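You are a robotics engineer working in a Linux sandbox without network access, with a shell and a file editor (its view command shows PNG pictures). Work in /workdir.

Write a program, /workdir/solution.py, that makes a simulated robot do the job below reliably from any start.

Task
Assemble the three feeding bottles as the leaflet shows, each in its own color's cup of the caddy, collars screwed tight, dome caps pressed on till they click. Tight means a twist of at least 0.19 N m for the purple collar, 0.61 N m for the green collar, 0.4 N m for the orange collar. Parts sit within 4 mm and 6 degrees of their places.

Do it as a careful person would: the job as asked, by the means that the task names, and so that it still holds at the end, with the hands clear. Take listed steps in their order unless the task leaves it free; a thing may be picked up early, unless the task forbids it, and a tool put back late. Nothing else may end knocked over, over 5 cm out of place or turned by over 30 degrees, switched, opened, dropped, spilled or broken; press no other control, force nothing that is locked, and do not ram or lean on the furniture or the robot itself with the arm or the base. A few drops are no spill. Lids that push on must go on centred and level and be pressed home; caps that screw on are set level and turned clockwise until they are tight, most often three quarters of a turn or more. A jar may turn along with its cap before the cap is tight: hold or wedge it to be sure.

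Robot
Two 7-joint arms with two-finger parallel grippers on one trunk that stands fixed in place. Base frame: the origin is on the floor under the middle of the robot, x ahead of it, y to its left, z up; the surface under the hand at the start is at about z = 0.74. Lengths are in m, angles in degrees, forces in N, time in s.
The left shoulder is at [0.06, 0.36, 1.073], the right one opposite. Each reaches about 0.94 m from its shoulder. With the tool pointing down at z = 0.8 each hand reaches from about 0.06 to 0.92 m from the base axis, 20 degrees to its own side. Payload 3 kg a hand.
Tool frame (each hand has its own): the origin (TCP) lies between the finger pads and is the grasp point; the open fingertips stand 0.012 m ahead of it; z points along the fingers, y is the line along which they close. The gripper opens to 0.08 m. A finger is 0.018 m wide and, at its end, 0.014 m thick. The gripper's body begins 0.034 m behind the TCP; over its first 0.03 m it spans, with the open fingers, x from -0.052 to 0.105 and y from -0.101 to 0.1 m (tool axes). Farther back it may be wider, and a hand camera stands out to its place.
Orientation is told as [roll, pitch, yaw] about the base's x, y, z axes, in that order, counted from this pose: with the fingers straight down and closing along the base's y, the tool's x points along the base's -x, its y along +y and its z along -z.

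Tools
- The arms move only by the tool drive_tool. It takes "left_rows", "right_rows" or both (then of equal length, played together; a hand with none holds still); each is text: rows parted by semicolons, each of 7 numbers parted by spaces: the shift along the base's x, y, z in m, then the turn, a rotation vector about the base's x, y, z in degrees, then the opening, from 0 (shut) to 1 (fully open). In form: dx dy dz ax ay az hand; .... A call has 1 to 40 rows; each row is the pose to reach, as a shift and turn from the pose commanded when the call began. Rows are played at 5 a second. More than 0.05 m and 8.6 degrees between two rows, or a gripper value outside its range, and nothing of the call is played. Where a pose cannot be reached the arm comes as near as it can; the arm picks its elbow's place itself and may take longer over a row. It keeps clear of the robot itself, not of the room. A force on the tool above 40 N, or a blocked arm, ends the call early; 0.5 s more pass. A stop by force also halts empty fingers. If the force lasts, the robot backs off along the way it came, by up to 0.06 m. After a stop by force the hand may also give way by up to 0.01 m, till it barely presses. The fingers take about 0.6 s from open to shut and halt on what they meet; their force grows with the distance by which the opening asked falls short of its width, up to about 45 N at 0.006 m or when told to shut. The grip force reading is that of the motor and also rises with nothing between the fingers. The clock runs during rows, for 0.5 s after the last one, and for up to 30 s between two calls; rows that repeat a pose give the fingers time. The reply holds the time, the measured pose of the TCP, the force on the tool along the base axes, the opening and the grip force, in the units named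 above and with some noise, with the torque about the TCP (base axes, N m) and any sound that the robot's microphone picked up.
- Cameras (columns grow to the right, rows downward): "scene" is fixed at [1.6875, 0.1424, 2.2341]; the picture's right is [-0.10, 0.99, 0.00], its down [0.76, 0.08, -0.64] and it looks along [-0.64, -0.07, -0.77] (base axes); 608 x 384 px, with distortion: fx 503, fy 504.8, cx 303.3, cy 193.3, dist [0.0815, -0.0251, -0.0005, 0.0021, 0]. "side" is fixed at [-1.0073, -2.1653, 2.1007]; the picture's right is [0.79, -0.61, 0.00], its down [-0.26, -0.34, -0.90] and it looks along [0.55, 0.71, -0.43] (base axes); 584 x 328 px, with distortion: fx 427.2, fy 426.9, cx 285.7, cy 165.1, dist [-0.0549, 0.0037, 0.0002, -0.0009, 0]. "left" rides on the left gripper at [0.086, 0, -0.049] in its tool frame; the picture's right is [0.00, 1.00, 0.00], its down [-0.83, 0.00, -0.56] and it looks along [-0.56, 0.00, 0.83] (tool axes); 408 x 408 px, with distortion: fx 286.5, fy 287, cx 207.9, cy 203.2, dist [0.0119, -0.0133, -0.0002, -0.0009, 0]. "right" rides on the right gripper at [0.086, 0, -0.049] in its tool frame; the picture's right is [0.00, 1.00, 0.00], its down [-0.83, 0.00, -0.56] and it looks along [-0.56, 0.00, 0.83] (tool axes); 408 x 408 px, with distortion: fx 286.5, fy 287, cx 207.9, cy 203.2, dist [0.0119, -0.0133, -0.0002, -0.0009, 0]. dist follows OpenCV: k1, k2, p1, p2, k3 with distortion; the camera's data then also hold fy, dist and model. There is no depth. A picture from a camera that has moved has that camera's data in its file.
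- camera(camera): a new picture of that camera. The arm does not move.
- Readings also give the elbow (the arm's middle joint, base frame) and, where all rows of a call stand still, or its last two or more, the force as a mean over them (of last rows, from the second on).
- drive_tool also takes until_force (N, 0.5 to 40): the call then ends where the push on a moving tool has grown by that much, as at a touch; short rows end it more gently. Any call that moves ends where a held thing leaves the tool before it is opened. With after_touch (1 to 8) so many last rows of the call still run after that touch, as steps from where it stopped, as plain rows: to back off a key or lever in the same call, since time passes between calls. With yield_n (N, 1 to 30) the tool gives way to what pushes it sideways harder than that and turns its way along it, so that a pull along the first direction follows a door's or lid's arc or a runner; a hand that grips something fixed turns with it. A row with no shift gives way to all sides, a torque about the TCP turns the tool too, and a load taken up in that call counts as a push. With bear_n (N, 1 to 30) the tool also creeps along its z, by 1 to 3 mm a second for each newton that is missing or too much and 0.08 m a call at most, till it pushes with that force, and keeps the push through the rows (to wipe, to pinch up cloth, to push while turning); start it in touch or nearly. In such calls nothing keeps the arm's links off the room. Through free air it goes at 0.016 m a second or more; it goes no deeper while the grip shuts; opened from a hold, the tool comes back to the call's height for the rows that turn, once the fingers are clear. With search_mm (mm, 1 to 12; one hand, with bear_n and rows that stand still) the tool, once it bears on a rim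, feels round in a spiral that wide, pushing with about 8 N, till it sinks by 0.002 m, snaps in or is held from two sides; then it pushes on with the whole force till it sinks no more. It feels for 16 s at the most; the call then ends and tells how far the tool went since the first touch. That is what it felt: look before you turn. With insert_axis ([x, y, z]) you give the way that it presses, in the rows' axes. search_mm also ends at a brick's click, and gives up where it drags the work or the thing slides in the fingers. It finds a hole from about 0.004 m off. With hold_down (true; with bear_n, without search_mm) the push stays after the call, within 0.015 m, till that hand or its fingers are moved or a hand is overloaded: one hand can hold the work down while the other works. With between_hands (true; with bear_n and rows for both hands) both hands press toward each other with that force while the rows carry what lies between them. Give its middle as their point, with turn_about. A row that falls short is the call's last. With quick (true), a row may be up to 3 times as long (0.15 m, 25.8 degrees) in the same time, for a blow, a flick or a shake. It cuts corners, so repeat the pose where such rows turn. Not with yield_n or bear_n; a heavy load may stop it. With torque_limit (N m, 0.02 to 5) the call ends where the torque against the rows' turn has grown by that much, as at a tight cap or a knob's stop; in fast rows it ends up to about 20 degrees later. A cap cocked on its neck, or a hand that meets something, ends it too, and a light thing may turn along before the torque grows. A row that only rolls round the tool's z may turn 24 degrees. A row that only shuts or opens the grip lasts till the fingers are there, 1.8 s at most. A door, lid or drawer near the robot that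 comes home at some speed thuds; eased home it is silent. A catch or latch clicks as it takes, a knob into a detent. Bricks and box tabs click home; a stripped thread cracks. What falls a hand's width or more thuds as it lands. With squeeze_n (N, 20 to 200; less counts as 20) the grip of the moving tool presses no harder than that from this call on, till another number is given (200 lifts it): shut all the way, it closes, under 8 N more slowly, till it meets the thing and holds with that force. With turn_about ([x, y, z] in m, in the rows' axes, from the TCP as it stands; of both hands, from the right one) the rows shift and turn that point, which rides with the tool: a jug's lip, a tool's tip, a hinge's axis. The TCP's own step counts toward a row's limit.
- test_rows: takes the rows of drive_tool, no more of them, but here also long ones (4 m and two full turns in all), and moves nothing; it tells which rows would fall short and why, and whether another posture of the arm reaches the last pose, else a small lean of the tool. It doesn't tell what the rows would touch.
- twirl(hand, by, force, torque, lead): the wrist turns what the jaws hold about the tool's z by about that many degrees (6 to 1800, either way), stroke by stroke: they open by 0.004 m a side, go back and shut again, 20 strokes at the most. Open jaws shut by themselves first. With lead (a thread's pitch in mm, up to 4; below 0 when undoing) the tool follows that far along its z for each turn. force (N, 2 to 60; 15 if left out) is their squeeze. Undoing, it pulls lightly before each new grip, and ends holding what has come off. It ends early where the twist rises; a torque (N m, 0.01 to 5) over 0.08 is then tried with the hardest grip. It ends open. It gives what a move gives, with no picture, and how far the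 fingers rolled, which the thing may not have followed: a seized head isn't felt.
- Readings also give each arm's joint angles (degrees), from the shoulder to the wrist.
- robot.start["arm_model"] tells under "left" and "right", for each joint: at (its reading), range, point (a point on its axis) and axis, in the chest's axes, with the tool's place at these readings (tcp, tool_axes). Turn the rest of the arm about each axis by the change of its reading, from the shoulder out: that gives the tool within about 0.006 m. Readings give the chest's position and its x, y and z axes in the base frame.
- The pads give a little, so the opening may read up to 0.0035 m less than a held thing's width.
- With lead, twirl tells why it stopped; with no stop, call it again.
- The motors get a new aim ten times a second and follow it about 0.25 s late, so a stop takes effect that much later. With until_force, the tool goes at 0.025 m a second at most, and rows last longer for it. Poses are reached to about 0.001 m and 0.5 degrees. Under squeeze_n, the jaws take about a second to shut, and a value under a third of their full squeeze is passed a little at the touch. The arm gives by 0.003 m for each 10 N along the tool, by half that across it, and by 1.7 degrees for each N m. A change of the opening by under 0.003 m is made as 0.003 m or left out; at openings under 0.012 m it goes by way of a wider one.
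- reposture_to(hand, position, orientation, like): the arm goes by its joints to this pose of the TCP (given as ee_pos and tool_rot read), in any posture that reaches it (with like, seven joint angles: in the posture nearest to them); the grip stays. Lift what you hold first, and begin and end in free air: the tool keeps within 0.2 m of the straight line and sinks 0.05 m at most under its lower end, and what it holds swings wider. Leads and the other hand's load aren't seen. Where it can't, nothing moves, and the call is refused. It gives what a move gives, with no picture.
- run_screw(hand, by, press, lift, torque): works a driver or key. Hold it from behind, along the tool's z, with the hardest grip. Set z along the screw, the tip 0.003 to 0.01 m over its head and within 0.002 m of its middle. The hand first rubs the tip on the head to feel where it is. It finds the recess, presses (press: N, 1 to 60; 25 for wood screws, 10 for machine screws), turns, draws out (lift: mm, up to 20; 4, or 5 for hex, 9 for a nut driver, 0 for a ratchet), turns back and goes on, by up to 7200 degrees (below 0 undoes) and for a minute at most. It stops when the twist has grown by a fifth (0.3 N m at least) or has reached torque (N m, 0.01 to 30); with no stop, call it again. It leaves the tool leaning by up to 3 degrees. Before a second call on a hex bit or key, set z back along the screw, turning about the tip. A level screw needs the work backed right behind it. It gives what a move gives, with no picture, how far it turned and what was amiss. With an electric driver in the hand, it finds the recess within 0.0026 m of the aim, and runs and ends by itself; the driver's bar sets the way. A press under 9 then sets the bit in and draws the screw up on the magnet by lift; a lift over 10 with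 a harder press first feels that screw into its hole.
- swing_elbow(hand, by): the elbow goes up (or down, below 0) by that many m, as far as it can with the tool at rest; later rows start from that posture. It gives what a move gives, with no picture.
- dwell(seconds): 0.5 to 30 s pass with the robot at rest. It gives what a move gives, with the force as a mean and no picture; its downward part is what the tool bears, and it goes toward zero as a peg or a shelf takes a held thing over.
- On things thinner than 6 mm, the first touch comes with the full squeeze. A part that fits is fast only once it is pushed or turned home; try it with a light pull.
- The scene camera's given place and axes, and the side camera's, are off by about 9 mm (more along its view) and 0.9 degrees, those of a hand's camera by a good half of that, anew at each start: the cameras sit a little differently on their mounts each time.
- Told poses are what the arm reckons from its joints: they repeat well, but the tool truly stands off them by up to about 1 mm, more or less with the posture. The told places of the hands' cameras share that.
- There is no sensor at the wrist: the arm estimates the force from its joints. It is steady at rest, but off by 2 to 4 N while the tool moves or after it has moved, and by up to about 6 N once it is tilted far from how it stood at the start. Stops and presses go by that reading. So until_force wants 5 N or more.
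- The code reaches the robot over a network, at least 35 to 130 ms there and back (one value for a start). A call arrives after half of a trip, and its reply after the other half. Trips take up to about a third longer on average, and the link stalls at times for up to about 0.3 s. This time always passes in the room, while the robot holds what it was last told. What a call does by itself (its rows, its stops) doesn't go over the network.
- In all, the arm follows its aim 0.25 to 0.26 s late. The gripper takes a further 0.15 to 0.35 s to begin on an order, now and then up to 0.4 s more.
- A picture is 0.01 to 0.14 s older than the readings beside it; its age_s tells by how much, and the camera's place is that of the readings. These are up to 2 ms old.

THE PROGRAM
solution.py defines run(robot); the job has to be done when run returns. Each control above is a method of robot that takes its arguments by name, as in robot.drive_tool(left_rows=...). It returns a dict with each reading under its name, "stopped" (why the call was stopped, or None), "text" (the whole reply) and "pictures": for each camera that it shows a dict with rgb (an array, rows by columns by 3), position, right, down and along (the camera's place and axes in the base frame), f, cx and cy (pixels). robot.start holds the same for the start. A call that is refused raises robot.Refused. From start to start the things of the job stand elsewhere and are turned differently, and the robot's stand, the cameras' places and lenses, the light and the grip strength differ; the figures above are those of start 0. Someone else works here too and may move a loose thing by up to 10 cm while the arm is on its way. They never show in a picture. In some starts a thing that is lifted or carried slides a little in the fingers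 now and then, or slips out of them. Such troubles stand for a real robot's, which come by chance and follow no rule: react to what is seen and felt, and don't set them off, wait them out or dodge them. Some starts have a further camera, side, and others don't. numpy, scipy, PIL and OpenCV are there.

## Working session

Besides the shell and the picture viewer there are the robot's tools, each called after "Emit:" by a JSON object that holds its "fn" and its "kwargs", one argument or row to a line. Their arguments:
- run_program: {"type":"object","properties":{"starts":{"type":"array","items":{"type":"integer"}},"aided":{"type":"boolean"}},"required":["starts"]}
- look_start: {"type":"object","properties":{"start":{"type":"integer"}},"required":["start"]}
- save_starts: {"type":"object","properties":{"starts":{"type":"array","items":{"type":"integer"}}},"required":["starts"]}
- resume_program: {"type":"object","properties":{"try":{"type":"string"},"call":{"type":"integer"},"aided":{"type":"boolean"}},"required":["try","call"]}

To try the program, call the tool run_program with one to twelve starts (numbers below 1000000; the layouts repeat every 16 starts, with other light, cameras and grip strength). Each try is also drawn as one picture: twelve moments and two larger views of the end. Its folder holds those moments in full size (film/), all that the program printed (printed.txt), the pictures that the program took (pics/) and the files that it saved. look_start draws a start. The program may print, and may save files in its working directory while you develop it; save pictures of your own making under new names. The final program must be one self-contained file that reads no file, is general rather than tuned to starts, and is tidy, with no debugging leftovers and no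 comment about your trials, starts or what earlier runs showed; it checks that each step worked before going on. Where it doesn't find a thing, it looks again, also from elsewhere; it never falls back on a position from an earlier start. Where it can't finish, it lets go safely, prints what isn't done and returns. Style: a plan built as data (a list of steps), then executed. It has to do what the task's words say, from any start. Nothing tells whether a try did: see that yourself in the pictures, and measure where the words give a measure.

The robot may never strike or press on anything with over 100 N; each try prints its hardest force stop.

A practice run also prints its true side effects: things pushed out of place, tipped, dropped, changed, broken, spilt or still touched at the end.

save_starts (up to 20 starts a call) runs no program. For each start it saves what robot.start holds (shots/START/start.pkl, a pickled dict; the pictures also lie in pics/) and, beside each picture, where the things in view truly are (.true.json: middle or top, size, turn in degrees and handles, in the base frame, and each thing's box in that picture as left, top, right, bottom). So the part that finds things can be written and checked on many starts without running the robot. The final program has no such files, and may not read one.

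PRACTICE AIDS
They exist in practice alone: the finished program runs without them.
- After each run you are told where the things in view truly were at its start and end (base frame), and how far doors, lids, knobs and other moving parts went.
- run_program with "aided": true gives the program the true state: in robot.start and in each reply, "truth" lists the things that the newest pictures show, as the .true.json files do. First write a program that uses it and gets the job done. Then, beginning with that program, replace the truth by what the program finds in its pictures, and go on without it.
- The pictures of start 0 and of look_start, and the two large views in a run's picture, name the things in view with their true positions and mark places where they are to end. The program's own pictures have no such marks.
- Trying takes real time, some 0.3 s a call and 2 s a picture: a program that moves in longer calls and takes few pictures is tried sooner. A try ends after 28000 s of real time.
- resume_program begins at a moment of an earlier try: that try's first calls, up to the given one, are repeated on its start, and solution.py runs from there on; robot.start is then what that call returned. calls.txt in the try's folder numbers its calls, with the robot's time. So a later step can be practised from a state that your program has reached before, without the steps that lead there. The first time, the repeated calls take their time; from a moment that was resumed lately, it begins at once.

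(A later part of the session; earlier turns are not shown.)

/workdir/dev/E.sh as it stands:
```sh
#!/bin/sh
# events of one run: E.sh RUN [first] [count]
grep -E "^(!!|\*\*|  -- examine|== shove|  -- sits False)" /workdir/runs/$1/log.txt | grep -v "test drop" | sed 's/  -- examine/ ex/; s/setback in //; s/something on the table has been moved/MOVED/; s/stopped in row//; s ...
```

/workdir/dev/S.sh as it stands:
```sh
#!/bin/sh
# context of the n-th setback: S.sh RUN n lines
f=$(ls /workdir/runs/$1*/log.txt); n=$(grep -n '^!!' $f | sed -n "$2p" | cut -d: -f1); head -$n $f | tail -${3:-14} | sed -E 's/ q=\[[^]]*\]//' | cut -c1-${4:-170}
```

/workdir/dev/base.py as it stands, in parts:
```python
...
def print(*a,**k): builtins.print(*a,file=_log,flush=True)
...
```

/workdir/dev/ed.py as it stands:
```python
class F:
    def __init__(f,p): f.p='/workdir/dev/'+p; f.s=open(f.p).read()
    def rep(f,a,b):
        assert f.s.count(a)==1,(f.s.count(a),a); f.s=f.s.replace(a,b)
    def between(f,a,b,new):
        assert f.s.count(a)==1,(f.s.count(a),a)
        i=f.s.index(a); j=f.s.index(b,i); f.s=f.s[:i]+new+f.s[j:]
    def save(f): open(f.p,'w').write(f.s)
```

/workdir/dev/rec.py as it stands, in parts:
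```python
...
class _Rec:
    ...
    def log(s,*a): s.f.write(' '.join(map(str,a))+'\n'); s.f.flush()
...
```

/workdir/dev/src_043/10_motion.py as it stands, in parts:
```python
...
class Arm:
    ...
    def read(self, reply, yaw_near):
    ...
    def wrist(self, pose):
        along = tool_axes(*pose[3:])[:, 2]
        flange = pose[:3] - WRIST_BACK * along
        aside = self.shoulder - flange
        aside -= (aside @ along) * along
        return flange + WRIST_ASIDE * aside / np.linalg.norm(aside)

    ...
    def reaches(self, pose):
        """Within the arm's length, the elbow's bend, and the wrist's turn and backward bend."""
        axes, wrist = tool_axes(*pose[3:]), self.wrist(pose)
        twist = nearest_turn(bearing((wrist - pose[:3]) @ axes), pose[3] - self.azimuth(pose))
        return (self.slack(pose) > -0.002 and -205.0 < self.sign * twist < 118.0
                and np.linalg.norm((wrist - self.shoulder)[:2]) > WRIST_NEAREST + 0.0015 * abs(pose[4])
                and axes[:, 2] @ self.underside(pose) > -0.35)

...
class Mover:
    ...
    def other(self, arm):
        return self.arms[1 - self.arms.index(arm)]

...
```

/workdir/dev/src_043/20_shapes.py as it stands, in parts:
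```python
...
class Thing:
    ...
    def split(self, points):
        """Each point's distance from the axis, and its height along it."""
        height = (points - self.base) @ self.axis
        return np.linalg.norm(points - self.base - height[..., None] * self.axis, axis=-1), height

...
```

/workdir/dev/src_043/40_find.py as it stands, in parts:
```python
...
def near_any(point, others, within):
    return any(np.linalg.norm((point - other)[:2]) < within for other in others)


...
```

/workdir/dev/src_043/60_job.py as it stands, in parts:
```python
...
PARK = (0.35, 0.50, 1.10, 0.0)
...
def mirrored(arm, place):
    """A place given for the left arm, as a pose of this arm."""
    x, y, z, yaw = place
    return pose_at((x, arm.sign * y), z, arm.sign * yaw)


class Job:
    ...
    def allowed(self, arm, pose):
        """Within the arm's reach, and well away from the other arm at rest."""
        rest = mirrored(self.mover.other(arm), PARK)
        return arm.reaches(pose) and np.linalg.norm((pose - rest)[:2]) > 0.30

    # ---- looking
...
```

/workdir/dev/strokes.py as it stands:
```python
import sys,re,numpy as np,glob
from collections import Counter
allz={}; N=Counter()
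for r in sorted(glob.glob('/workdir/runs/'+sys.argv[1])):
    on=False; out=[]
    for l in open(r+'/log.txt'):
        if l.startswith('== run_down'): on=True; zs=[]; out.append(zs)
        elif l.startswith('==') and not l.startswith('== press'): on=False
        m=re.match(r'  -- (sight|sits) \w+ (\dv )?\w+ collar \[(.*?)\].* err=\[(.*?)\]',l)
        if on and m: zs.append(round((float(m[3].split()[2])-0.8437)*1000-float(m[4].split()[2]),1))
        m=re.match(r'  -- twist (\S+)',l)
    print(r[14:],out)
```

Emit:
{"fn": "run_program", "kwargs": {
  "starts": [212,213,214,215,216,217,218,219,220,221,222,223],
  "aided": true
}}

```text
start 212: the program ran to its end; ended at 1147 s after 739 calls; force stops 0; side effects: none; picture: runs/043_start212/film.png
truly, at the start (base frame, m): bottle caddy middle [0.466, 0.156, 0.758], turned 134.0 degrees; purple feeding bottle middle [0.608, -0.04, 0.793], turned 103.0 degrees; bottle nipple middle [0.558, -0.269, 0.762], turned -179.0 degrees; green feeding bottle middle [0.85, -0.298, 0.793], turned 36.0 degrees; bottle nipple middle [0.65, 0.194, 0.762], turned -34.0 degrees; orange feeding bottle middle [0.774, 0.34, 0.793], turned 39.0 degrees; bottle nipple middle [0.602, -0.118, 0.762], turned 71.0 degrees; purple collar middle [0.436, -0.244, 0.752], turned -71.0 degrees; purple dome cap middle [0.616, 0.344, 0.76], turned 145.0 degrees; green collar middle [0.409, 0.337, 0.752], turned -49.0 degrees; green dome cap middle [0.659, -0.229, 0.76], turned 65.0 degrees; orange collar middle [0.693, -0.416, 0.752], turned 52.0 degrees; orange dome cap middle [0.343, -0.106, 0.76], turned -172.0 degrees
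truly, at the end (base frame, m): bottle caddy middle [0.466, 0.155, 0.758], turned 134.0 degrees; purple feeding bottle middle [0.524, 0.093, 0.802], turned 174.0 degrees; bottle nipple middle [0.405, 0.218, 0.872], turned -3.0 degrees; green feeding bottle middle [0.466, 0.156, 0.802], turned -99.0 degrees; bottle nipple middle [0.523, 0.093, 0.872], turned 8.0 degrees; orange feeding bottle middle [0.406, 0.217, 0.802], turned 162.0 degrees; bottle nipple middle [0.465, 0.156, 0.872], turned -80.0 degrees; purple collar middle [0.524, 0.093, 0.856], turned 78.0 degrees; purple dome cap middle [0.524, 0.093, 0.882], turned 116.0 degrees; green collar middle [0.466, 0.156, 0.856], turned -113.0 degrees; green dome cap middle [0.466, 0.156, 0.882], turned 124.0 degrees; orange collar middle [0.406, 0.217, 0.856], turned 11.0 degrees; orange dome cap middle [0.406, 0.217, 0.882], turned -136.0 degrees
Done. (2 setbacks)

start 213: the program ran to its end; ended at 928 s after 610 calls; force stops 0; side effects: none; picture: runs/043_start213/film.png
truly, at the start (base frame, m): bottle caddy middle [0.708, -0.162, 0.758], turned -86.0 degrees; purple feeding bottle middle [0.524, 0.257, 0.793], turned -48.0 degrees; bottle nipple middle [0.801, -0.292, 0.762], turned 97.0 degrees; green feeding bottle middle [0.585, -0.207, 0.793], turned -152.0 degrees; bottle nipple middle [0.599, -0.096, 0.762], turned 144.0 degrees; orange feeding bottle middle [0.689, 0.163, 0.793], turned 26.0 degrees; bottle nipple middle [0.48, 0.004, 0.762], turned -89.0 degrees; purple collar middle [0.454, -0.232, 0.752], turned 154.0 degrees; purple dome cap middle [0.708, 0.035, 0.76], turned 12.0 degrees; green collar middle [0.531, 0.164, 0.752], turned -91.0 degrees; green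 dome cap middle [0.586, -0.465, 0.76], turned -78.0 degrees; orange collar middle [0.721, -0.437, 0.752], turned 162.0 degrees; orange dome cap middle [0.443, -0.118, 0.76], turned -2.0 degrees; leaflet middle [0.914, -0.04, 0.873], turned -91.0 degrees
truly, at the end (base frame, m): bottle caddy middle [0.708, -0.162, 0.758], turned -85.0 degrees; purple feeding bottle middle [0.7, -0.078, 0.802], turned 67.0 degrees; bottle nipple middle [0.713, -0.246, 0.872], turned -108.0 degrees; green feeding bottle middle [0.708, -0.162, 0.802], turned 9.0 degrees; bottle nipple middle [0.7, -0.077, 0.872], turned -76.0 degrees; orange feeding bottle middle [0.714, -0.245, 0.802], turned 158.0 degrees; bottle nipple middle [0.708, -0.163, 0.872], turned 50.0 degrees; purple collar middle [0.7, -0.078, 0.856], turned 68.0 degrees; purple dome cap middle [0.7, -0.078, 0.882], turned -6.0 degrees; green collar middle [0.708, -0.162, 0.856], turned -178.0 degrees; green dome cap middle [0.708, -0.162, 0.882], turned -30.0 degrees; orange collar middle [0.714, -0.245, 0.856], turned 116.0 degrees; orange dome cap middle [0.714, -0.245, 0.882], turned -5.0 degrees
Done. (0 setbacks)

start 214: the program ran to its end; ended at 1450 s after 963 calls; force stops 0; side effects: none; picture: runs/043_start214/film.png
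truly, at the start (base frame, m): bottle caddy middle [0.39, -0.136, 0.758], turned 30.0 degrees; purple feeding bottle middle [0.578, 0.162, 0.793], turned 92.0 degrees; bottle nipple middle [0.591, -0.338, 0.762], turned 52.0 degrees; green feeding bottle middle [0.607, -0.184, 0.793], turned -173.0 degrees; bottle nipple middle [0.757, 0.001, 0.762], turned -34.0 degrees; orange feeding bottle middle [0.482, 0.202, 0.793], turned -40.0 degrees; bottle nipple middle [0.664, -0.499, 0.762], turned 157.0 degrees; purple collar middle [0.754, -0.086, 0.752], turned 139.0 degrees; purple dome cap middle [0.631, -0.026, 0.76], turned 137.0 degrees; green collar middle [0.511, 0.054, 0.752], turned 124.0 degrees; green dome cap middle [0.671, -0.28, 0.76], turned 25.0 degrees; orange collar middle [0.583, -0.451, 0.752], turned 60.0 degrees; orange dome cap middle [0.737, 0.142, 0.76], turned 98.0 degrees
truly, at the end (base frame, m): bottle caddy middle [0.391, -0.135, 0.758], turned 30.0 degrees; purple feeding bottle middle [0.316, -0.177, 0.802], turned -175.0 degrees; bottle nipple middle [0.315, -0.178, 0.872], turned -139.0 degrees; green feeding bottle middle [0.391, -0.134, 0.802], turned 7.0 degrees; bottle nipple middle [0.391, -0.134, 0.872], turned 113.0 degrees; orange feeding bottle middle [0.465, -0.092, 0.802], turned 90.0 degrees; bottle nipple middle [0.465, -0.092, 0.872], turned 16.0 degrees; purple collar middle [0.316, -0.177, 0.856], turned 58.0 degrees; purple dome cap middle [0.316, -0.177, 0.882], turned 142.0 degrees; green collar middle [0.391, -0.134, 0.856], turned 59.0 degrees; green dome cap middle [0.391, -0.134, 0.882], turned 50.0 degrees; orange collar middle [0.465, -0.091, 0.856], turned 80.0 degrees; orange dome cap middle [0.465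, -0.091, 0.882], turned 87.0 degrees
Done. (4 setbacks)

start 215: the program ran to its end; ended at 1075 s after 696 calls; force stops 0; side effects: none; picture: runs/043_start215/film.png
truly, at the start (base frame, m): bottle caddy middle [0.715, -0.095, 0.758], turned -90.0 degrees; purple feeding bottle middle [0.624, 0.242, 0.793], turned -17.0 degrees; bottle nipple middle [0.694, -0.375, 0.762], turned 12.0 degrees; green feeding bottle middle [0.356, -0.265, 0.793], turned -13.0 degrees; bottle nipple middle [0.756, 0.252, 0.762], turned -42.0 degrees; orange feeding bottle middle [0.75, 0.134, 0.793], turned -179.0 degrees; bottle nipple middle [0.562, -0.345, 0.762], turned -59.0 degrees; purple collar middle [0.736, -0.295, 0.752], turned -91.0 degrees; purple dome cap middle [0.611, -0.197, 0.76], turned -48.0 degrees; green collar middle [0.615, 0.081, 0.752], turned 148.0 degrees; green dome cap middle [0.502, -0.123, 0.76], turned -23.0 degrees; orange collar middle [0.846, -0.354, 0.752], turned 112.0 degrees; orange dome cap middle [0.532, 0.169, 0.76], turned -102.0 degrees
truly, at the end (base frame, m): bottle caddy middle [0.713, -0.094, 0.758], turned -89.0 degrees; purple feeding bottle middle [0.711, -0.008, 0.802], turned 103.0 degrees; bottle nipple middle [0.715, -0.18, 0.872], turned -166.0 degrees; green feeding bottle middle [0.713, -0.094, 0.802], turned 140.0 degrees; bottle nipple middle [0.712, -0.008, 0.872], turned 74.0 degrees; orange feeding bottle middle [0.715, -0.18, 0.802], turned -49.0 degrees; bottle nipple middle [0.714, -0.094, 0.872], turned 107.0 degrees; purple collar middle [0.711, -0.008, 0.856], turned -107.0 degrees; purple dome cap middle [0.711, -0.008, 0.882], turned -36.0 degrees; green collar middle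 [0.713, -0.094, 0.856], turned 39.0 degrees; green dome cap middle [0.713, -0.094, 0.882], turned -19.0 degrees; orange collar middle [0.715, -0.18, 0.856], turned 67.0 degrees; orange dome cap middle [0.715, -0.18, 0.882], turned -136.0 degrees
Done. (1 setbacks)

start 216: the program ran to its end; ended at 1019 s after 658 calls; force stops 0; side effects: none; picture: runs/043_start216/film.png
truly, at the start (base frame, m): bottle caddy middle [0.723, -0.054, 0.758], turned 143.0 degrees; purple feeding bottle middle [0.463, -0.054, 0.793], turned 158.0 degrees; bottle nipple middle [0.743, -0.384, 0.762], turned -36.0 degrees; green feeding bottle middle [0.831, -0.237, 0.793], turned -76.0 degrees; bottle nipple middle [0.858, 0.205, 0.762], turned -142.0 degrees; orange feeding bottle middle [0.693, 0.185, 0.793], turned -133.0 degrees; bottle nipple middle [0.63, -0.276, 0.762], turned -67.0 degrees; purple collar middle [0.436, -0.322, 0.752], turned -142.0 degrees; purple dome cap middle [0.595, 0.324, 0.76], turned 128.0 degrees; green collar middle [0.534, 0.032, 0.752], turned -86.0 degrees; green dome cap middle [0.537, -0.296, 0.76], turned 6.0 degrees; orange collar middle [0.74, -0.288, 0.752], turned 14.0 degrees; orange dome cap middle [0.465, -0.169, 0.76], turned -145.0 degrees
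truly, at the end (base frame, m): bottle caddy middle [0.723, -0.055, 0.758], turned 143.0 degrees; purple feeding bottle middle [0.789, -0.107, 0.802], turned -80.0 degrees; green feeding bottle middle [0.722, -0.055, 0.802], turned 21.0 degrees; orange feeding bottle middle [0.653, -0.004, 0.802], turned -9.0 degrees; purple collar middle [0.789, -0.107, 0.856], turned 141.0 degrees; purple dome cap middle [0.789, -0.107, 0.882], turned 89.0 degrees; green collar middle [0.722, -0.055, 0.856], turned -144.0 degrees; green dome cap middle [0.722, -0.055, 0.882], turned 13.0 degrees; orange collar middle [0.653, -0.004, 0.856], turned -72.0 degrees; orange dome cap middle [0.653, -0.004, 0.882], turned -148.0 degrees
Done. (1 setbacks)

start 217: the program ran to its end; ended at 1425 s after 886 calls; force stops 0; side effects: none; picture: runs/043_start217/film.png
truly, at the start (base frame, m): bottle caddy middle [0.754, -0.004, 0.758], turned -100.0 degrees; purple feeding bottle middle [0.72, 0.215, 0.793], turned 5.0 degrees; bottle nipple middle [0.703, -0.374, 0.762], turned 93.0 degrees; green feeding bottle middle [0.621, -0.23, 0.793], turned 63.0 degrees; bottle nipple middle [0.621, 0.092, 0.762], turned 28.0 degrees; orange feeding bottle middle [0.361, 0.103, 0.793], turned -33.0 degrees; bottle nipple middle [0.639, -0.056, 0.762], turned 62.0 degrees; purple collar middle [0.499, -0.276, 0.752], turned -160.0 degrees; purple dome cap middle [0.46, 0.313, 0.76], turned -134.0 degrees; green collar middle [0.767, 0.311, 0.752], turned 76.0 degrees; green dome cap middle [0.592, -0.371, 0.76], turned 57.0 degrees; orange collar middle [0.902, -0.317, 0.752], turned 3.0 degrees; orange dome cap middle [0.527, -0.122, 0.76], turned -93.0 degrees
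truly, at the end (base frame, m): bottle caddy middle [0.754, -0.003, 0.758], turned -100.0 degrees; purple feeding bottle middle [0.769, 0.08, 0.802], turned 106.0 degrees; bottle nipple middle [0.738, -0.087, 0.872], turned -96.0 degrees; green feeding bottle middle [0.754, -0.005, 0.802], turned -130.0 degrees; bottle nipple middle [0.77, 0.079, 0.872], turned 141.0 degrees; orange feeding bottle middle [0.738, -0.086, 0.802], turned -72.0 degrees; bottle nipple middle [0.753, -0.004, 0.872], turned -148.0 degrees; purple collar middle [0.769, 0.08, 0.856], turned 111.0 degrees; purple dome cap middle [0.769, 0.08, 0.882], turned -149.0 degrees; green collar middle [0.754, -0.005, 0.856], turned -43.0 degrees; green dome cap middle [0.754, -0.005, 0.882], turned 85.0 degrees; orange collar middle [0.738, -0.086, 0.856], turned -70.0 degrees; orange dome cap middle [0.738, -0.086, 0.882], turned -98.0 degrees
Done. (4 setbacks)

start 218: the program ran to its end; ended at 1019 s after 666 calls; force stops 0; side effects: none; picture: runs/043_start218/film.png
truly, at the start (base frame, m): bottle caddy middle [0.739, -0.014, 0.758], turned -101.0 degrees; purple feeding bottle middle [0.551, 0.107, 0.793], turned -99.0 degrees; bottle nipple middle [0.517, 0.027, 0.762], turned -10.0 degrees; green feeding bottle middle [0.56, -0.356, 0.793], turned 86.0 degrees; bottle nipple middle [0.688, 0.167, 0.762], turned -108.0 degrees; orange feeding bottle middle [0.712, 0.303, 0.793], turned -62.0 degrees; bottle nipple middle [0.584, -0.256, 0.762], turned -119.0 degrees; purple collar middle [0.625, -0.074, 0.752], turned -92.0 degrees; purple dome cap middle [0.528, 0.336, 0.76], turned 49.0 degrees; green collar middle [0.798, 0.238, 0.752], turned -3.0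 degrees; green dome cap middle [0.852, -0.292, 0.76], turned 25.0 degrees; orange collar middle [0.723, -0.293, 0.752], turned -162.0 degrees; orange dome cap middle [0.406, 0.08, 0.76], turned -23.0 degrees
truly, at the end (base frame, m): bottle caddy middle [0.738, -0.014, 0.758], turned -102.0 degrees; purple feeding bottle middle [0.756, 0.07, 0.802], turned 36.0 degrees; bottle nipple middle [0.739, -0.015, 0.872], turned 117.0 degrees; green feeding bottle middle [0.739, -0.014, 0.802], turned -110.0 degrees; bottle nipple middle [0.756, 0.07, 0.872], turned 20.0 degrees; orange feeding bottle middle [0.719, -0.098, 0.802], turned 48.0 degrees; bottle nipple middle [0.72, -0.099, 0.872], turned 48.0 degrees; purple collar middle [0.756, 0.07, 0.856], turned 146.0 degrees; purple dome cap middle [0.756, 0.07, 0.882], turned 29.0 degrees; green collar middle [0.739, -0.014, 0.856], turned -133.0 degrees; green dome cap middle [0.739, -0.014, 0.882], turned 46.0 degrees; orange collar middle [0.719, -0.098, 0.856], turned 143.0 degrees; orange dome cap middle [0.719, -0.098, 0.882], turned -53.0 degrees
Done. (1 setbacks)

start 219: the program ran to its end; ended at 1060 s after 650 calls; force stops 0; side effects: none; picture: runs/043_start219/film.png
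truly, at the start (base frame, m): bottle caddy middle [0.63, -0.122, 0.758], turned -82.0 degrees; purple feeding bottle middle [0.66, 0.064, 0.793], turned 12.0 degrees; bottle nipple middle [0.439, -0.482, 0.762], turned 71.0 degrees; green feeding bottle middle [0.518, -0.281, 0.793], turned 5.0 degrees; bottle nipple middle [0.643, 0.223, 0.762], turned -89.0 degrees; orange feeding bottle middle [0.774, -0.131, 0.793], turned 59.0 degrees; bottle nipple middle [0.802, -0.253, 0.762], turned -151.0 degrees; purple collar middle [0.532, -0.496, 0.752], turned -139.0 degrees; purple dome cap middle [0.567, 0.203, 0.76], turned 170.0 degrees; green collar middle [0.741, -0.005, 0.752], turned -12.0 degrees; green dome cap middle [0.853, -0.543, 0.76], turned 115.0 degrees; orange collar middle [0.791, -0.363, 0.752], turned 54.0 degrees; orange dome cap middle [0.576, 0.066, 0.76], turned 114.0 degrees
truly, at the end (base frame, m): bottle caddy middle [0.63, -0.124, 0.758], turned -82.0 degrees; purple feeding bottle middle [0.618, -0.039, 0.802], turned 139.0 degrees; bottle nipple middle [0.641, -0.205, 0.872], turned -78.0 degrees; green feeding bottle middle [0.63, -0.124, 0.802], turned 177.0 degrees; bottle nipple middle [0.618, -0.038, 0.872], turned 32.0 degrees; orange feeding bottle middle [0.641, -0.206, 0.802], turned -137.0 degrees; bottle nipple middle [0.629, -0.123, 0.872], turned 19.0 degrees; purple collar middle [0.618, -0.039, 0.856], turned -166.0 degrees; purple dome cap middle [0.618, -0.039, 0.882], turned 152.0 degrees; green collar middle [0.63, -0.124, 0.856], turned -114.0 degrees; green dome cap middle [0.63, -0.124, 0.882], turned 167.0 degrees; orange collar middle [0.641, -0.206, 0.856], turned 16.0 degrees; orange dome cap middle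 [0.641, -0.206, 0.882], turned 80.0 degrees
Done. (1 setbacks)

start 220: the program ran to its end; ended at 1057 s after 693 calls; force stops 0; side effects: none; picture: runs/043_start220/film.png
truly, at the start (base frame, m): bottle caddy middle [0.656, -0.051, 0.758], turned 0.0 degrees; purple feeding bottle middle [0.653, 0.134, 0.793], turned -139.0 degrees; bottle nipple middle [0.411, -0.227, 0.762], turned -66.0 degrees; green feeding bottle middle [0.476, -0.122, 0.793], turned -5.0 degrees; bottle nipple middle [0.673, 0.293, 0.762], turned 34.0 degrees; orange feeding bottle middle [0.789, 0.205, 0.793], turned -12.0 degrees; bottle nipple middle [0.676, -0.213, 0.762], turned 50.0 degrees; purple collar middle [0.774, -0.448, 0.752], turned 45.0 degrees; purple dome cap middle [0.437, -0.007, 0.76], turned -74.0 degrees; green collar middle [0.458, 0.113, 0.752], turned -38.0 degrees; green dome cap middle [0.348, -0.34, 0.76], turned -96.0 degrees; orange collar middle [0.5, -0.264, 0.752], turned 78.0 degrees; orange dome cap middle [0.581, -0.21, 0.76], turned 2.0 degrees; leaflet middle [0.919, -0.079, 0.873], turned -88.0 degrees
truly, at the end (base frame, m): bottle caddy middle [0.657, -0.051, 0.758], turned 0.0 degrees; purple feeding bottle middle [0.571, -0.052, 0.802], turned -21.0 degrees; bottle nipple middle [0.571, -0.052, 0.872], turned 74.0 degrees; green feeding bottle middle [0.657, -0.053, 0.802], turned 147.0 degrees; bottle nipple middle [0.742, -0.053, 0.872], turned 90.0 degrees; orange feeding bottle middle [0.742, -0.052, 0.802], turned 51.0 degrees; bottle nipple middle [0.658, -0.052, 0.872], turned -147.0 degrees; purple collar middle [0.571, -0.052, 0.856], turned -6.0 degrees; purple dome cap middle [0.571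, -0.052, 0.882], turned -86.0 degrees; green collar middle [0.657, -0.053, 0.856], turned -111.0 degrees; green dome cap middle [0.657, -0.053, 0.882], turned -75.0 degrees; orange collar middle [0.742, -0.052, 0.856], turned 10.0 degrees; orange dome cap middle [0.742, -0.052, 0.882], turned 10.0 degrees
Done. (1 setbacks)

start 221: the program ran to its end; ended at 1120 s after 750 calls; force stops 0; side effects: none; picture: runs/043_start221/film.png
truly, at the start (base frame, m): bottle caddy middle [0.69, -0.09, 0.758], turned -90.0 degrees; purple feeding bottle middle [0.575, -0.1, 0.793], turned -162.0 degrees; bottle nipple middle [0.512, -0.185, 0.762], turned -112.0 degrees; green feeding bottle middle [0.584, -0.332, 0.793], turned -168.0 degrees; bottle nipple middle [0.783, -0.089, 0.762], turned 1.0 degrees; orange feeding bottle middle [0.673, 0.186, 0.793], turned -25.0 degrees; bottle nipple middle [0.586, -0.211, 0.762], turned 77.0 degrees; purple collar middle [0.723, -0.361, 0.752], turned 77.0 degrees; purple dome cap middle [0.48, -0.016, 0.76], turned 121.0 degrees; green collar middle [0.363, -0.004, 0.752], turned -138.0 degrees; green dome cap middle [0.471, -0.439, 0.76], turned 2.0 degrees; orange collar middle [0.639, -0.459, 0.752], turned 89.0 degrees; orange dome cap middle [0.399, -0.18, 0.76], turned 40.0 degrees
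truly, at the end (base frame, m): bottle caddy middle [0.688, -0.09, 0.758], turned -90.0 degrees; purple feeding bottle middle [0.689, -0.004, 0.802], turned -19.0 degrees; green feeding bottle middle [0.69, -0.09, 0.802], turned 3.0 degrees; bottle nipple middle [0.689, -0.005, 0.872], turned 167.0 degrees; orange feeding bottle middle [0.688, -0.175, 0.802], turned 117.0 degrees; bottle nipple middle [0.69, -0.09, 0.872], turned -126.0 degrees; purple collar middle [0.689, -0.004, 0.856], turned 27.0 degrees; purple dome cap middle [0.689, -0.004, 0.882], turned 110.0 degrees; green collar middle [0.69, -0.09, 0.856], turned 126.0 degrees; green dome cap middle [0.69, -0.09, 0.882], turned 38.0 degrees; orange collar middle [0.688, -0.175, 0.856], turned 52.0 degrees; orange dome cap middle [0.688, -0.175, 0.882], turned 36.0 degrees
Done. (2 setbacks)

start 222: the program ran to its end; ended at 1126 s after 729 calls; force stops 0; side effects: none; picture: runs/043_start222/film.png
truly, at the start (base frame, m): bottle caddy middle [0.499, 0.056, 0.758], turned -179.0 degrees; purple feeding bottle middle [0.705, 0.184, 0.793], turned 95.0 degrees; bottle nipple middle [0.688, -0.183, 0.762], turned 31.0 degrees; green feeding bottle middle [0.582, -0.187, 0.793], turned -69.0 degrees; bottle nipple middle [0.717, 0.048, 0.762], turned -30.0 degrees; orange feeding bottle middle [0.731, 0.451, 0.793], turned -113.0 degrees; bottle nipple middle [0.744, -0.05, 0.762], turned 60.0 degrees; purple collar middle [0.751, -0.268, 0.752], turned 86.0 degrees; purple dome cap middle [0.5, 0.189, 0.76], turned 48.0 degrees; green collar middle [0.93, 0.331, 0.752], turned -47.0 degrees; green dome cap middle [0.768, -0.14, 0.76], turned 114.0 degrees; orange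 collar middle [0.583, -0.325, 0.752], turned -11.0 degrees; orange dome cap middle [0.811, 0.348, 0.76], turned 8.0 degrees
truly, at the end (base frame, m): bottle caddy middle [0.498, 0.053, 0.758], turned -179.0 degrees; purple feeding bottle middle [0.582, 0.056, 0.802], turned -135.0 degrees; green feeding bottle middle [0.498, 0.051, 0.802], turned 93.0 degrees; orange feeding bottle middle [0.413, 0.052, 0.802], turned -33.0 degrees; purple collar middle [0.582, 0.056, 0.856], turned 23.0 degrees; purple dome cap middle [0.582, 0.056, 0.882], turned 58.0 degrees; green collar middle [0.498, 0.051, 0.856], turned 131.0 degrees; green dome cap middle [0.498, 0.051, 0.882], turned 142.0 degrees; orange collar middle [0.413, 0.052, 0.856], turned -55.0 degrees; orange dome cap middle [0.413, 0.052, 0.882], turned -32.0 degrees
Done. (2 setbacks)

start 223: the program ran to its end; ended at 974 s after 645 calls; force stops 0; side effects: none; picture: runs/043_start223/film.png
truly, at the start (base frame, m): bottle caddy middle [0.685, -0.052, 0.758], turned -90.0 degrees; purple feeding bottle middle [0.862, 0.24, 0.793], turned -55.0 degrees; bottle nipple middle [0.566, 0.025, 0.762], turned -170.0 degrees; green feeding bottle middle [0.696, -0.447, 0.793], turned 157.0 degrees; bottle nipple middle [0.443, 0.023, 0.762], turned 176.0 degrees; orange feeding bottle middle [0.398, 0.209, 0.793], turned 169.0 degrees; bottle nipple middle [0.43, -0.202, 0.762], turned -87.0 degrees; purple collar middle [0.673, -0.287, 0.752], turned 73.0 degrees; purple dome cap middle [0.69, 0.19, 0.76], turned 112.0 degrees; green collar middle [0.547, 0.209, 0.752], turned 34.0 degrees; green dome cap middle [0.518, -0.095, 0.76], turned -147.0 degrees; orange collar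 middle [0.519, -0.222, 0.752], turned -16.0 degrees; orange dome cap middle [0.596, 0.363, 0.76], turned 122.0 degrees
truly, at the end (base frame, m): bottle caddy middle [0.685, -0.051, 0.758], turned -90.0 degrees; purple feeding bottle middle [0.685, 0.032, 0.802], turned -49.0 degrees; green feeding bottle middle [0.684, -0.051, 0.802], turned -20.0 degrees; orange feeding bottle middle [0.685, -0.138, 0.802], turned 179.0 degrees; purple collar middle [0.685, 0.032, 0.856], turned -69.0 degrees; purple dome cap middle [0.685, 0.032, 0.882], turned 99.0 degrees; green collar middle [0.684, -0.051, 0.856], turned -82.0 degrees; green dome cap middle [0.684, -0.051, 0.882], turned -140.0 degrees; orange collar middle [0.685, -0.138, 0.856], turned 176.0 degrees; orange dome cap middle [0.685, -0.138, 0.882], turned 97.0 degrees
Done. (1 setbacks)
```

```bash
cd /workdir/dev; for s in 212 214 215 216 217 218 219 220 221 222 223; do echo "- $s"; ./E.sh 043_start$s 1 12 | sed -E 's/\[[-0-9. ]+\] ((purple|green|orange|nipple))/\1/; s/ err=.*//' | cut -c1-110; done; python strokes.py '043_*' | cut -c1-120 | head -4; grep -h "^  -- twist" ../runs/043_*/log.txt | awk '{printf "%s ",$3}'
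```

```text
- 212
!! take MOVED
 ex True purple purple collar [ 0.3718 -0.2183 0.74 ] lean=0.0 s=0.93
!! tighten 3 (left hand): the held thing left the tool
 ex True green green assembly [0.4651 0.1547 0.7488] lean=0.0 s=0.92
- 214
!! put_on 8 (right hand): the held thing left the tool
 ex True orange orange collar [ 0.4 -0.2324 0.7638] lean=180.0 s=0.99
 ex True orange orange collar [ 0.5092 -0.3224 0.767 ] lean=90.0 s=0.97
 ex True orange orange collar [ 0.4936 -0.3207 0.74 ] lean=0.0 s=0.99
!! cap the purple dome has not clicked
 ex True purple purple dome [ 0.3147 -0.1757 0.8637] lean=0.0 s=1.04
!! cap the green dome has not clicked
 ex True green green dome [ 0.3965 -0.1325 0.8663] lean=0.0 s=0.92
 -- sits False 3v green dome [ 0.3965 -0.1325 0.8663] lean=0.0 s=0.92
!! cap the green dome has not clicked
 ex True green green dome [ 0.3913 -0.133 0.863 ] lean=0.0 s=0.98
- 215
!! cap the orange dome has not clicked
 ex False orange [ 0.747 -0.067 0.769] 
 ex True orange orange dome [ 0.714 -0.1787 0.8625] lean=0.0 s=0.48
- 216
!! take MOVED
 ex True orange nipple [0.7704 0.2282 0.74 ] lean=0.0 s=0.82
- 217
!! put_on 4 (right hand): the held thing left the tool
 ex True orange orange bottle [0.3694 0.0987 0.768 ] lean=90.0 s=0.89
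      2 !! take out of reach
 ex True orange orange bottle [0.4431 0.0794 0.74 ] lean=0.0 s=0.80
!! tighten 3 (left hand): the held thing left the tool
 ex True purple purple assembly [0.7718 0.0838 0.7561] lean=16.1 s=0.71
 ex True purple purple assembly [0.5594 0.08 0.74 ] lean=0.0 s=0.84
- 218
!! take MOVED
 ex True orange nipple [ 0.5444 -0.301 0.74 ] lean=0.0 s=0.96
- 219
!! take MOVED
 ex True orange nipple [0.6537 0.1428 0.74 ] lean=0.0 s=0.80
- 220
!! take MOVED
 ex True purple purple collar [ 0.8493 -0.5066 0.74 ] lean=0.0 s=0.94
- 221
!! put_on 6 (right hand): the held thing left the tool
 ex True orange orange collar [ 0.6998 -0.3035 0.74 ] lean=0.0 s=0.99
!! cap the orange dome has not clicked
- 222
!! align_cameras MOVED
 ex True purple purple bottle [0.6629 0.2217 0.74 ] lean=0.0 s=0.84
!! put_on 4 (right hand): the held thing left the tool
 ex True orange nipple [ 0.6237 -0.1304 0.74 ] lean=0.0 s=0.89
- 223
!! take MOVED
 ex True orange nipple [ 0.424 -0.292 0.74 ] lean=0.0 s=0.82
043_start212 [[6.4, 3.4, 0.4, 0.4], [6.4, 3.4, 0.4, 0.4], [6.4, 3.4, 0.4, 0.4]]
043_start213 [[6.4, 3.4, 0.4, 0.4], [6.4, 3.4, 0.4, 0.4], [6.4, 3.4, 0.4, 0.4]]
043_start214 [[6.4, 3.4, 0.4, 0.4], [6.4, 3.4, 2.4, 0.4], [6.4, 3.4, 0.4, 0.4]]
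043_start215 [[6.4, 3.4, 0.4, 0.4], [6.4, 3.4, 0.4, 0.4], [6.4, 3.4, 0.4, 0.4]]
0.87 0.96 0.94 0.70 1.09 0.86 0.70 1.07 1.23 0.55 1.19 0.77 0.80 0.98 1.16 0.62 0.96 0.79 0.57 0.97 0.75 0.76 1.07 0.81 0.82 1.09 0.89 0.78 0.97 0.89 0.70 1.15 1.05 0.75 1.01 0.91 
```

```bash
cd /workdir/dev; ./S.sh 043_start214 2 22 150 | sed -E 's/ +/ /g'; echo; ./S.sh 043_start215 1 14 150 | sed -E 's/ +/ /g'; echo; ./S.sh 043_start221 2 14 150 | sed -E 's/ +/ /g'
```

```text
#655 [1028] R 10r p=[0.3164, -0.174, 0.9491] r=[-0.1, 0.0, 35.7] F=[1.2, 1.0, -0.3] Tz=-0.01 w=0.0456 
#656 pic 99 right
 -- see_held purple dome [ 0.3148 -0.1735 0.9252] lean=0.3 s=0.96 err=[-1.2 1.6 1.7] tilt=0 in tool [ 1. 1.3 23.9] [-0.1 0.2]
 -- sight True purple collar [ 0.3157 -0.1746 0.8437] lean=0.0 s=0.89 err=[-0.3 1.4 -0.4] tilt=0
 -- aim_point [ 0.3157 -0.1746 0.8437] 
#657 [1029] R 2r p=[0.3172, -0.1757, 0.925] r=[-0.1, 0.0, 35.7] F=[0.7, 0.6, 0.5] Tz=0.07 w=0.0456 
#658 [1031] R 5r p=[0.3176, -0.1748, 0.8975] r=[-0.1, 0.0, 35.7] F=[-0.1, 0.0, 0.7] Tz=0.1 w=0.0482 
#659 [1032] R 4r p=[0.3178, -0.1745, 0.8926] r=[-0.1, 0.0, 35.7] F=[0.6, 0.0, 1.1] Tz=0.04 w=0.0482 {'until_force': 6.0}
 >> stopped in row 3 (right hand): touch
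#660 [1033] R 4r p=[0.3177, -0.1745, 0.8926] r=[-0.1, 0.0, 35.7] F=[1.1, 0.1, 1.1] Tz=0.03 w=0.0479 {'squeeze_n': 200}
== press right 30.0
#661 [1034] R 2r p=[0.3179, -0.1743, 0.8924] r=[-0.2, 0.1, 35.7] F=[0.4, -0.4, 5.9] Tz=0.03 w=0.0479 
#662 [1035] R 2r p=[0.318, -0.1745, 0.8922] r=[-0.1, 0.2, 35.7] F=[0.4, -0.8, 10.7] Tz=0.04 w=0.0479 
#663 [1036] R 2r p=[0.3189, -0.1739, 0.8911] r=[-0.2, 0.3, 35.7] F=[0.1, -2.8, 16.5] Tz=0.12 w=0.0479 
#664 [1037] R 2r p=[0.3195, -0.1736, 0.8898] r=[-0.1, 0.2, 35.7] F=[1.3, -0.4, 18.3] Tz=0.05 w=0.0479 
#665 [1038] R 2r p=[0.3199, -0.1731, 0.8884] r=[-0.1, -0.3, 35.7] F=[-2.8, -1.7, 25.6] Tz=0.09 w=0.0479 
#666 [1039] R 2r p=[0.3197, -0.1729, 0.8883] r=[-0.2, -0.3, 35.7] F=[0.0, -2.4, 28.4] Tz=-0.01 w=0.0479 
#667 [1040] R 2r p=[0.3199, -0.1729, 0.8883] r=[-0.2, -0.3, 35.7] F=[-1.1, -3.5, 34.2] Tz=0.01 w=0.0479 
#668 [1041] R 3r p=[0.318, -0.1745, 0.8891] r=[-0.1, -0.1, 35.7] F=[1.2, 1.0, 2.2] Tz=0.0 w=0.0479 
#669 [1043] R 4r p=[0.3172, -0.1753, 0.8882] r=[-0.1, -0.1, 35.7] F=[-0.4, 0.2, 0.1] Tz=0.03 w=0.0518 
#670 [1044] R 4r p=[0.3172, -0.1753, 0.8881] r=[-0.1, -0.1, 35.7] F=[-0.3, 0.1, 0.2] Tz=0.04 w=0.0638 
!! setback in cap the purple dome has not clicked

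== press right 30.0
#616 [929] R 2r p=[0.7126, -0.1811, 0.8929] r=[-0.2, -0.1, 25.4] F=[0.5, -0.1, 3.4] Tz=-0.02 w=0.0493 
#617 [930] R 2r p=[0.7126, -0.1804, 0.8929] r=[-0.1, -0.2, 25.4] F=[0.0, -0.1, 8.7] Tz=0.09 w=0.0493 
#618 [930] R 2r p=[0.7131, -0.1801, 0.8928] r=[0.2, 0.0, 25.6] F=[-1.0, -0.9, 13.3] Tz=0.2 w=0.0493 
#619 [932] R 2r p=[0.7132, -0.1796, 0.8925] r=[0.3, -0.1, 25.6] F=[-0.9, -1.2, 16.3] Tz=0.16 w=0.0493 
#620 [932] R 2r p=[0.7136, -0.1797, 0.8921] r=[0.5, -0.4, 25.6] F=[-1.0, -1.3, 20.1] Tz=0.17 w=0.0493 
#621 [933] R 2r p=[0.7147, -0.1795, 0.8913] r=[0.6, -0.5, 25.5] F=[-1.8, -1.6, 23.8] Tz=0.21 w=0.0493 
#622 [934] R 2r p=[0.7148, -0.1798, 0.8902] r=[0.7, -0.6, 25.5] F=[-2.1, -0.5, 26.7] Tz=0.27 w=0.0496 
#623 [935] R 2r p=[0.7151, -0.1802, 0.889] r=[0.8, -0.7, 25.5] F=[-2.9, -0.6, 28.4] Tz=0.25 w=0.0499 
#624 [936] R 2r p=[0.715, -0.1798, 0.8887] r=[0.9, -0.8, 25.5] F=[-3.2, -0.9, 31.9] Tz=0.22 w=0.0499 
#625 [937] R 3r p=[0.7127, -0.1802, 0.8896] r=[-0.1, 0.1, 25.5] F=[1.1, -0.1, 2.1] Tz=0.16 w=0.0499 
#626 [939] R 4r p=[0.7124, -0.1818, 0.8886] r=[-0.1, 0.1, 25.5] F=[0.9, 0.3, -0.5] Tz=0.29 w=0.0539 
#627 [940] R 4r p=[0.7124, -0.1818, 0.8886] r=[-0.1, 0.1, 25.5] F=[1.0, 0.3, -0.4] Tz=0.28 w=0.0658 
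!! setback in cap the orange dome has not clicked

#686 [1036] R 4r p=[0.6882, -0.1768, 0.8936] r=[0.0, -0.2, 26.5] F=[0.7, 0.5, 1.5] Tz=0.03 w=0.0481 {'squeeze_n': 200}
== press right 30.0
#687 [1036] R 2r p=[0.6881, -0.1764, 0.8933] r=[0.2, -0.3, 26.5] F=[0.8, 0.0, 5.8] Tz=0.01 w=0.0481 
#688 [1037] R 2r p=[0.6888, -0.1764, 0.8929] r=[0.2, -0.3, 26.5] F=[0.5, -0.3, 9.5] Tz=0.01 w=0.0481 
#689 [1038] R 2r p=[0.689, -0.1764, 0.8927] r=[0.4, -0.4, 26.5] F=[0.5, 0.2, 12.5] Tz=0.01 w=0.0481 
#690 [1039] R 2r p=[0.6894, -0.1762, 0.8927] r=[0.5, -0.5, 26.5] F=[0.3, -0.1, 16.1] Tz=0.01 w=0.0481 
#691 [1040] R 2r p=[0.6894, -0.176, 0.8921] r=[0.5, -0.6, 26.5] F=[0.2, -0.4, 20.5] Tz=0.09 w=0.0481 
#692 [1041] R 2r p=[0.6896, -0.1759, 0.8921] r=[0.5, -0.6, 26.5] F=[-0.5, -1.0, 24.8] Tz=0.07 w=0.0481 
#693 [1042] R 2r p=[0.69, -0.1759, 0.8919] r=[0.7, -0.6, 26.5] F=[-1.2, -1.4, 28.3] Tz=0.08 w=0.0481 
#694 [1043] R 2r p=[0.6906, -0.1759, 0.8916] r=[0.9, -0.9, 26.5] F=[-1.0, -0.7, 32.0] Tz=0.13 w=0.0481 
#695 [1044] R 3r p=[0.6881, -0.1763, 0.8925] r=[0.2, -0.3, 26.5] F=[1.8, 1.7, 4.7] Tz=0.07 w=0.0481 
#696 [1046] R 4r p=[0.6878, -0.1768, 0.8912] r=[-0.3, 0.0, 26.5] F=[0.7, 0.0, 1.5] Tz=0.12 w=0.0521 
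#697 [1048] R 4r p=[0.6878, -0.1768, 0.8912] r=[-0.3, 0.0, 26.5] F=[0.7, 0.0, 1.4] Tz=0.14 w=0.064 
!! setback in cap the orange dome has not clicked
```

```bash
cd /workdir/dev; cat > caps.py <<'E'
import sys,re,numpy as np,glob
for r in sorted(glob.glob('/workdir/runs/'+sys.argv[1])):
    out=[]; cur=None; L=open(r+'/log.txt').read().split('\n')
    for i,l in enumerate(L):
        if l.startswith('== cap'): cur=l.split()[2][0]; state=None
        elif l.startswith(('== recover','== tighten','== run_down')): cur=None
        if not cur: continue
        m=re.match(r'#\d+ \[\d+\] ([LR]) \d+r p=(\[.*?\]) r=(\[.*?\]) F=(\[.*?\]).* w=(\S+)',l)
        if m: prev=globals().get('now'); now=(eval(m[2]),eval(m[4]),float(m[5]))
        if l.startswith('== press'): state=now; top=0
        if state and m: top=max(top,now[1][2])
        if 'heard' in l and ('snap' in l or 'click' in l): out.append(f"{cur}:{prev[1][2]:.0f}/{now[1][2]:.0f}N dz{(now[0][2]-state[0][2])*1000:.1f}" if state else f'{cur}:early'); 
        if 'not clicked' in l and l.startswith('!!'): out.append(f'{cur}:FAIL {top:.0f}N dz{(now[0][2]-state[0][2])*1000:.1f}')
    print(r[14:],' | '.join(out))
E
python caps.py '04[23]_*'
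```

```text
042_start200 p:17/20N dz-6.5 | g:11/15N dz-1.3 | o:20/24N dz-1.6
042_start201 p:14/17N dz-1.5 | g:16/19N dz-6.7 | o:17/22N dz-1.6
042_start202 p:14/16N dz-7.6 | g:29/21N dz-13.0 | o:17/21N dz-1.2
042_start203 p:20/22N dz-1.5 | g:15/18N dz-7.1 | o:17/20N dz-5.6
042_start204 p:12/16N dz-6.4 | g:7/10N dz-6.7 | o:12/16N dz-1.7
042_start205 p:16/20N dz-1.4 | g:18/22N dz-1.4 | o:13/15N dz-1.4
042_start206 p:14/19N dz-1.4 | g:20/23N dz-7.9 | o:18/21N dz-1.5
042_start207 p:23/13N dz-12.1 | g:17/20N dz-1.4 | o:9/13N dz-1.4
042_start208 p:13/17N dz-6.7 | g:19/22N dz-1.5 | o:19/21N dz-1.5
042_start209 p:9/9N dz-1.2 | g:18/21N dz-1.3 | o:18/21N dz-1.4
042_start210 p:15/17N dz-1.5 | g:16/18N dz-6.6 | o:14/18N dz-1.6
042_start211 p:16/20N dz-6.7 | g:16/20N dz-1.8 | o:16/19N dz-7.1
043_start212 p:15/18N dz-1.7 | g:14/17N dz-1.2 | o:16/20N dz-1.5
043_start213 p:16/17N dz-7.1 | g:13/16N dz-1.4 | o:17/20N dz-1.1
043_start214 p:FAIL 34N dz-4.5 | p:12/13N dz-1.9 | g:FAIL 33N dz-1.4 | g:FAIL 31N dz-2.0 | g:12/14N dz-1.3 | o:13/17N dz-1.3
043_start215 p:19/22N dz-6.8 | g:17/20N dz-1.3 | o:FAIL 32N dz-4.4 | o:14/16N dz-1.3
043_start216 p:16/20N dz-6.2 | g:11/16N dz-1.4 | o:20/24N dz-6.6
043_start217 p:20/22N dz-1.2 | g:21/23N dz-1.3 | o:20/22N dz-1.4
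043_start218 p:10/14N dz-6.6 | g:16/18N dz-1.6 | o:18/22N dz-1.5
043_start219 p:11/14N dz-6.4 | g:8/18N dz-7.8 | o:13/19N dz-1.2
043_start220 p:11/16N dz-7.0 | g:22/25N dz-1.5 | o:18/20N dz-6.8
043_start221 p:13/16N dz-1.5 | g:20/24N dz-2.4 | o:FAIL 32N dz-2.4 | o:24/26N dz-1.5
043_start222 p:16/20N dz-1.3 | g:10/12N dz-7.5 | o:20/25N dz-1.7
043_start223 p:12/15N dz-1.4 | g:18/21N dz-1.2 | o:18/21N dz-4.2
```

```bash
cd /workdir/dev; f=../runs/043_start217/log.txt; n=$(grep -n '^!!' $f | sed -n 2p | cut -d: -f1); head -$n $f | tail -12 | sed -E 's/ +/ /g' | cut -c1-330; echo; ./S.sh 043_start217 3 6 330; grep -h "out of reach" ../runs/04[23]_*/log.txt | grep ">>" | cut -c1-100 | sed -E 's/[0-9.]+/N/g' | sort | uniq -c
```

```text
== seat bottle orange
== shift orange bottle
== take right orange bottle
#138 [213] L 1r p=[0.2849, 0.0892, 0.9273] r=[0.0, 0.2, 37.5] F=[0.5, 1.2, -0.7] Tz=-0.15 w=0.0596 q=[22, -22, 32, 163, 20, 38, 74] 
#139 [214] L 1r p=[0.2852, 0.0889, 0.9269] r=[0.0, 0.2, 37.6] F=[-0.9, 0.5, 1.0] Tz=-0.18 w=0.0596 q=[35, -20, 17, 164, 10, 36, 81] {'hand': 'left', 'by': 0.3}
 >> left hand out of reach, approached as far as the arm can: row 1
#140 [217] L 12r p=[0.3498, 0.5006, 1.0998] r=[-0.2, 0.0, 0.0] F=[0.7, 1.2, 1.3] Tz=-0.08 w=0.0596 q=[12, -51, -31, 152, -24, 76, -3] 
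#141 [218] R 1r p=[0.3507, -0.4998, 1.0997] r=[0.0, 0.1, 0.0] F=[0.7, -0.3, -0.1] Tz=-0.04 w=0.048 q=[-15, -43, -10, 153, -7, 70, -19] {'hand': 'right', 'by': 0.3}
 >> right hand out of reach, approached as far as the arm can: row 1
#142 [224] R 24r p=[0.2824, 0.1455, 0.8989] r=[0.3, 44.7, 148.0] F=[1.6, -2.0, 0.5] Tz=-0.08 w=0.066 q=[46, 29, 36, 113, -58, 79, -35] 
 >> right hand out of reach, approached as far as the arm can: row 23 (row 23: the arm would meet the other arm; short by 0.005 m and 1.0 degrees)
!! setback in take out of reach

== take right orange bottle
#157 [248] R 1r p=[0.3506, -0.499, 1.0993] r=[0.0, 0.1, 0.2] F=[1.3, -0.7, -0.1] Tz=0.07 w=0.066 {'hand': 'right', 'by': 0.3}
    >> right hand out of reach, approached as far as the arm can: row 1
#158 [254] R 24r p=[0.2897, 0.0668, 0.9264] r=[0.2, 48.0, 130.2] F=[1.3, -1.3, 0.0] Tz=-0.1 w=0.066 
    >> right hand out of reach, approached as far as the arm can: row 21 (row 21: the arm would meet the other arm; short by 0.028 m and 7.0 degrees)
!! setback in take out of reach
     99     >> left hand out of reach, approached as far as the arm can: row N
    148     >> right hand out of reach, approached as far as the arm can: row N
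      2     >> right hand out of reach, approached as far as the arm can: row N (row N: joint N at its end (
      2     >> right hand out of reach, approached as far as the arm can: row N (row N: the arm would meet
      3     >> right hand out of reach, approached as far as the arm can: row N (row N: the arm would meet t
```

```bash
cd /workdir/dev; cat > e.py <<'E'
from ed import F
f=F('src/60_job.py')
f.rep('''        rest = mirrored(self.mover.other(arm), PARK)
        return arm.reaches(pose) and np.linalg.norm((pose - rest)[:2]) > 0.30
''','''        other = self.mover.other(arm)
        return (arm.reaches(pose) and not near_any(pose, [mirrored(other, PARK)], 0.30)
                and not near_any(arm.wrist(pose), [other.shoulder], 0.27))
''')
f.save()
E
python e.py; cat plan.py
```

```text
# planning only, with true places
from off import *
import json
class R:
    Refused=Exception
    def __init__(s,n): s.start=pickle.load(open(f'/workdir/shots/{n}/start.pkl','rb'))
class G(Ground):
    def __init__(s,leaf):
        s.xs,s.ys=(np.arange(lo,hi,CELL) for lo,hi in AREA.T)
        s.cells=np.stack(np.meshgrid(s.xs,s.ys,[TABLE],indexing='ij'),-1)[:,:,0]
        c=np.array(leaf['centre']); al=heading(leaf['yaw']); n=np.cross(UP,al); n*=np.sign(n[0])
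        f=c-n*0.0965; s.foot=np.where(np.abs(s.ys-f[1])<0.22,f[0]+(s.ys-f[1])*al[0]/al[1],1.05)
        s.top=(s.cells[...,0]>0.3)&(np.abs(s.cells[...,1])<0.55)&(s.cells[...,0]<s.foot[None])
LEAF={}
for r in RUNS:
    for sh in pickle.load(open(r+'/shots.pkl','rb')):
        for t in sh['truth'] or []:
            if t['name']=='leaflet': LEAF[int(r.split('start')[1])%16]=t
print({k:(v['centre'],v['yaw']) for k,v in LEAF.items()})
for n in eval(sys.argv[1]):
    T={}
    for f in glob.glob(f'/workdir/shots/{n}/pics/*.true.json'):
        d=json.load(open(f)); d=d if isinstance(d,list) else d['things']
        for t in d: T[(t['name'],tuple(t.get('centre',t.get('middle'))))]=dict(t,centre=t.get('centre',t.get('middle')),tilt=0)
    T=list(T.values()); j=Job(R(n)); th=truths(T); j.cups=[t for t in th if t.kind=='cup']; j.loose=[t for t in th if t.kind!='cup']
    j.ground=G(([t for t in T if t['name']=='leaflet']+[LEAF.get(n,dict(centre=[1.0,0,0.87],yaw=-90))])[0]); out=[]; t0=time.time()
    def take(arm,thing,pose,sq=0):
        out.append(f'{arm.side[0].upper()}:{thing}'+(f'@{pose[4]:.0f}' if pose[4] else '')+(f'(room {j.clearance(arm,pose,j.opening(thing,pose),[thing])*1000:.0f})' if j.clearance(arm,pose,j.opening(thing,pose),[thing])<0.008 else ''))
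        arm.pos=pose[:3]; arm.axes=tool_axes(*pose[3:]); arm.pose=pose; j.hold(arm,[thing])
    def set_down(arm,takers):
        thing=arm.load[0][0]; pose=j.free_spot(arm,takers); arm.pos=pose[:3]; arm.axes=tool_axes(*pose[3:]); j.carry(arm); arm.load=[]; thing.axis=UP; thing.pinch=None
        out.append(f'->{thing.base[:2]}')
    j.take=take; j.set_down=set_down
    print(n,len(j.loose),[''.join(a.side[0] for a in j.serving(c.base)) for c in j.cups])
    if not all(j.serving(c.base) for c in j.cups): continue
    try:
        for kind in PARTS:
            for col in COLOURS:
                if kind=='bottle':
                    k=len(out); j.make_room(col)
                    if len(out)>k: out.insert(k,'ROOM')
                k=len(out); arm,th=j.fetch(kind,col); arm.load=[]; th.pinch=None
                if len(out)==k+1 and 'room' not in out[-1]: out.pop()
                j.loose.remove(th); th.base=np.array([*j.cup(col).base[:2],TABLE+th.shape.seat]); j.stacks[col][kind]=th
    except Setback as e: out.append(f'!! {e}')
    print('    ',' '.join(out),f'{time.time()-t0:.0f}s')
```

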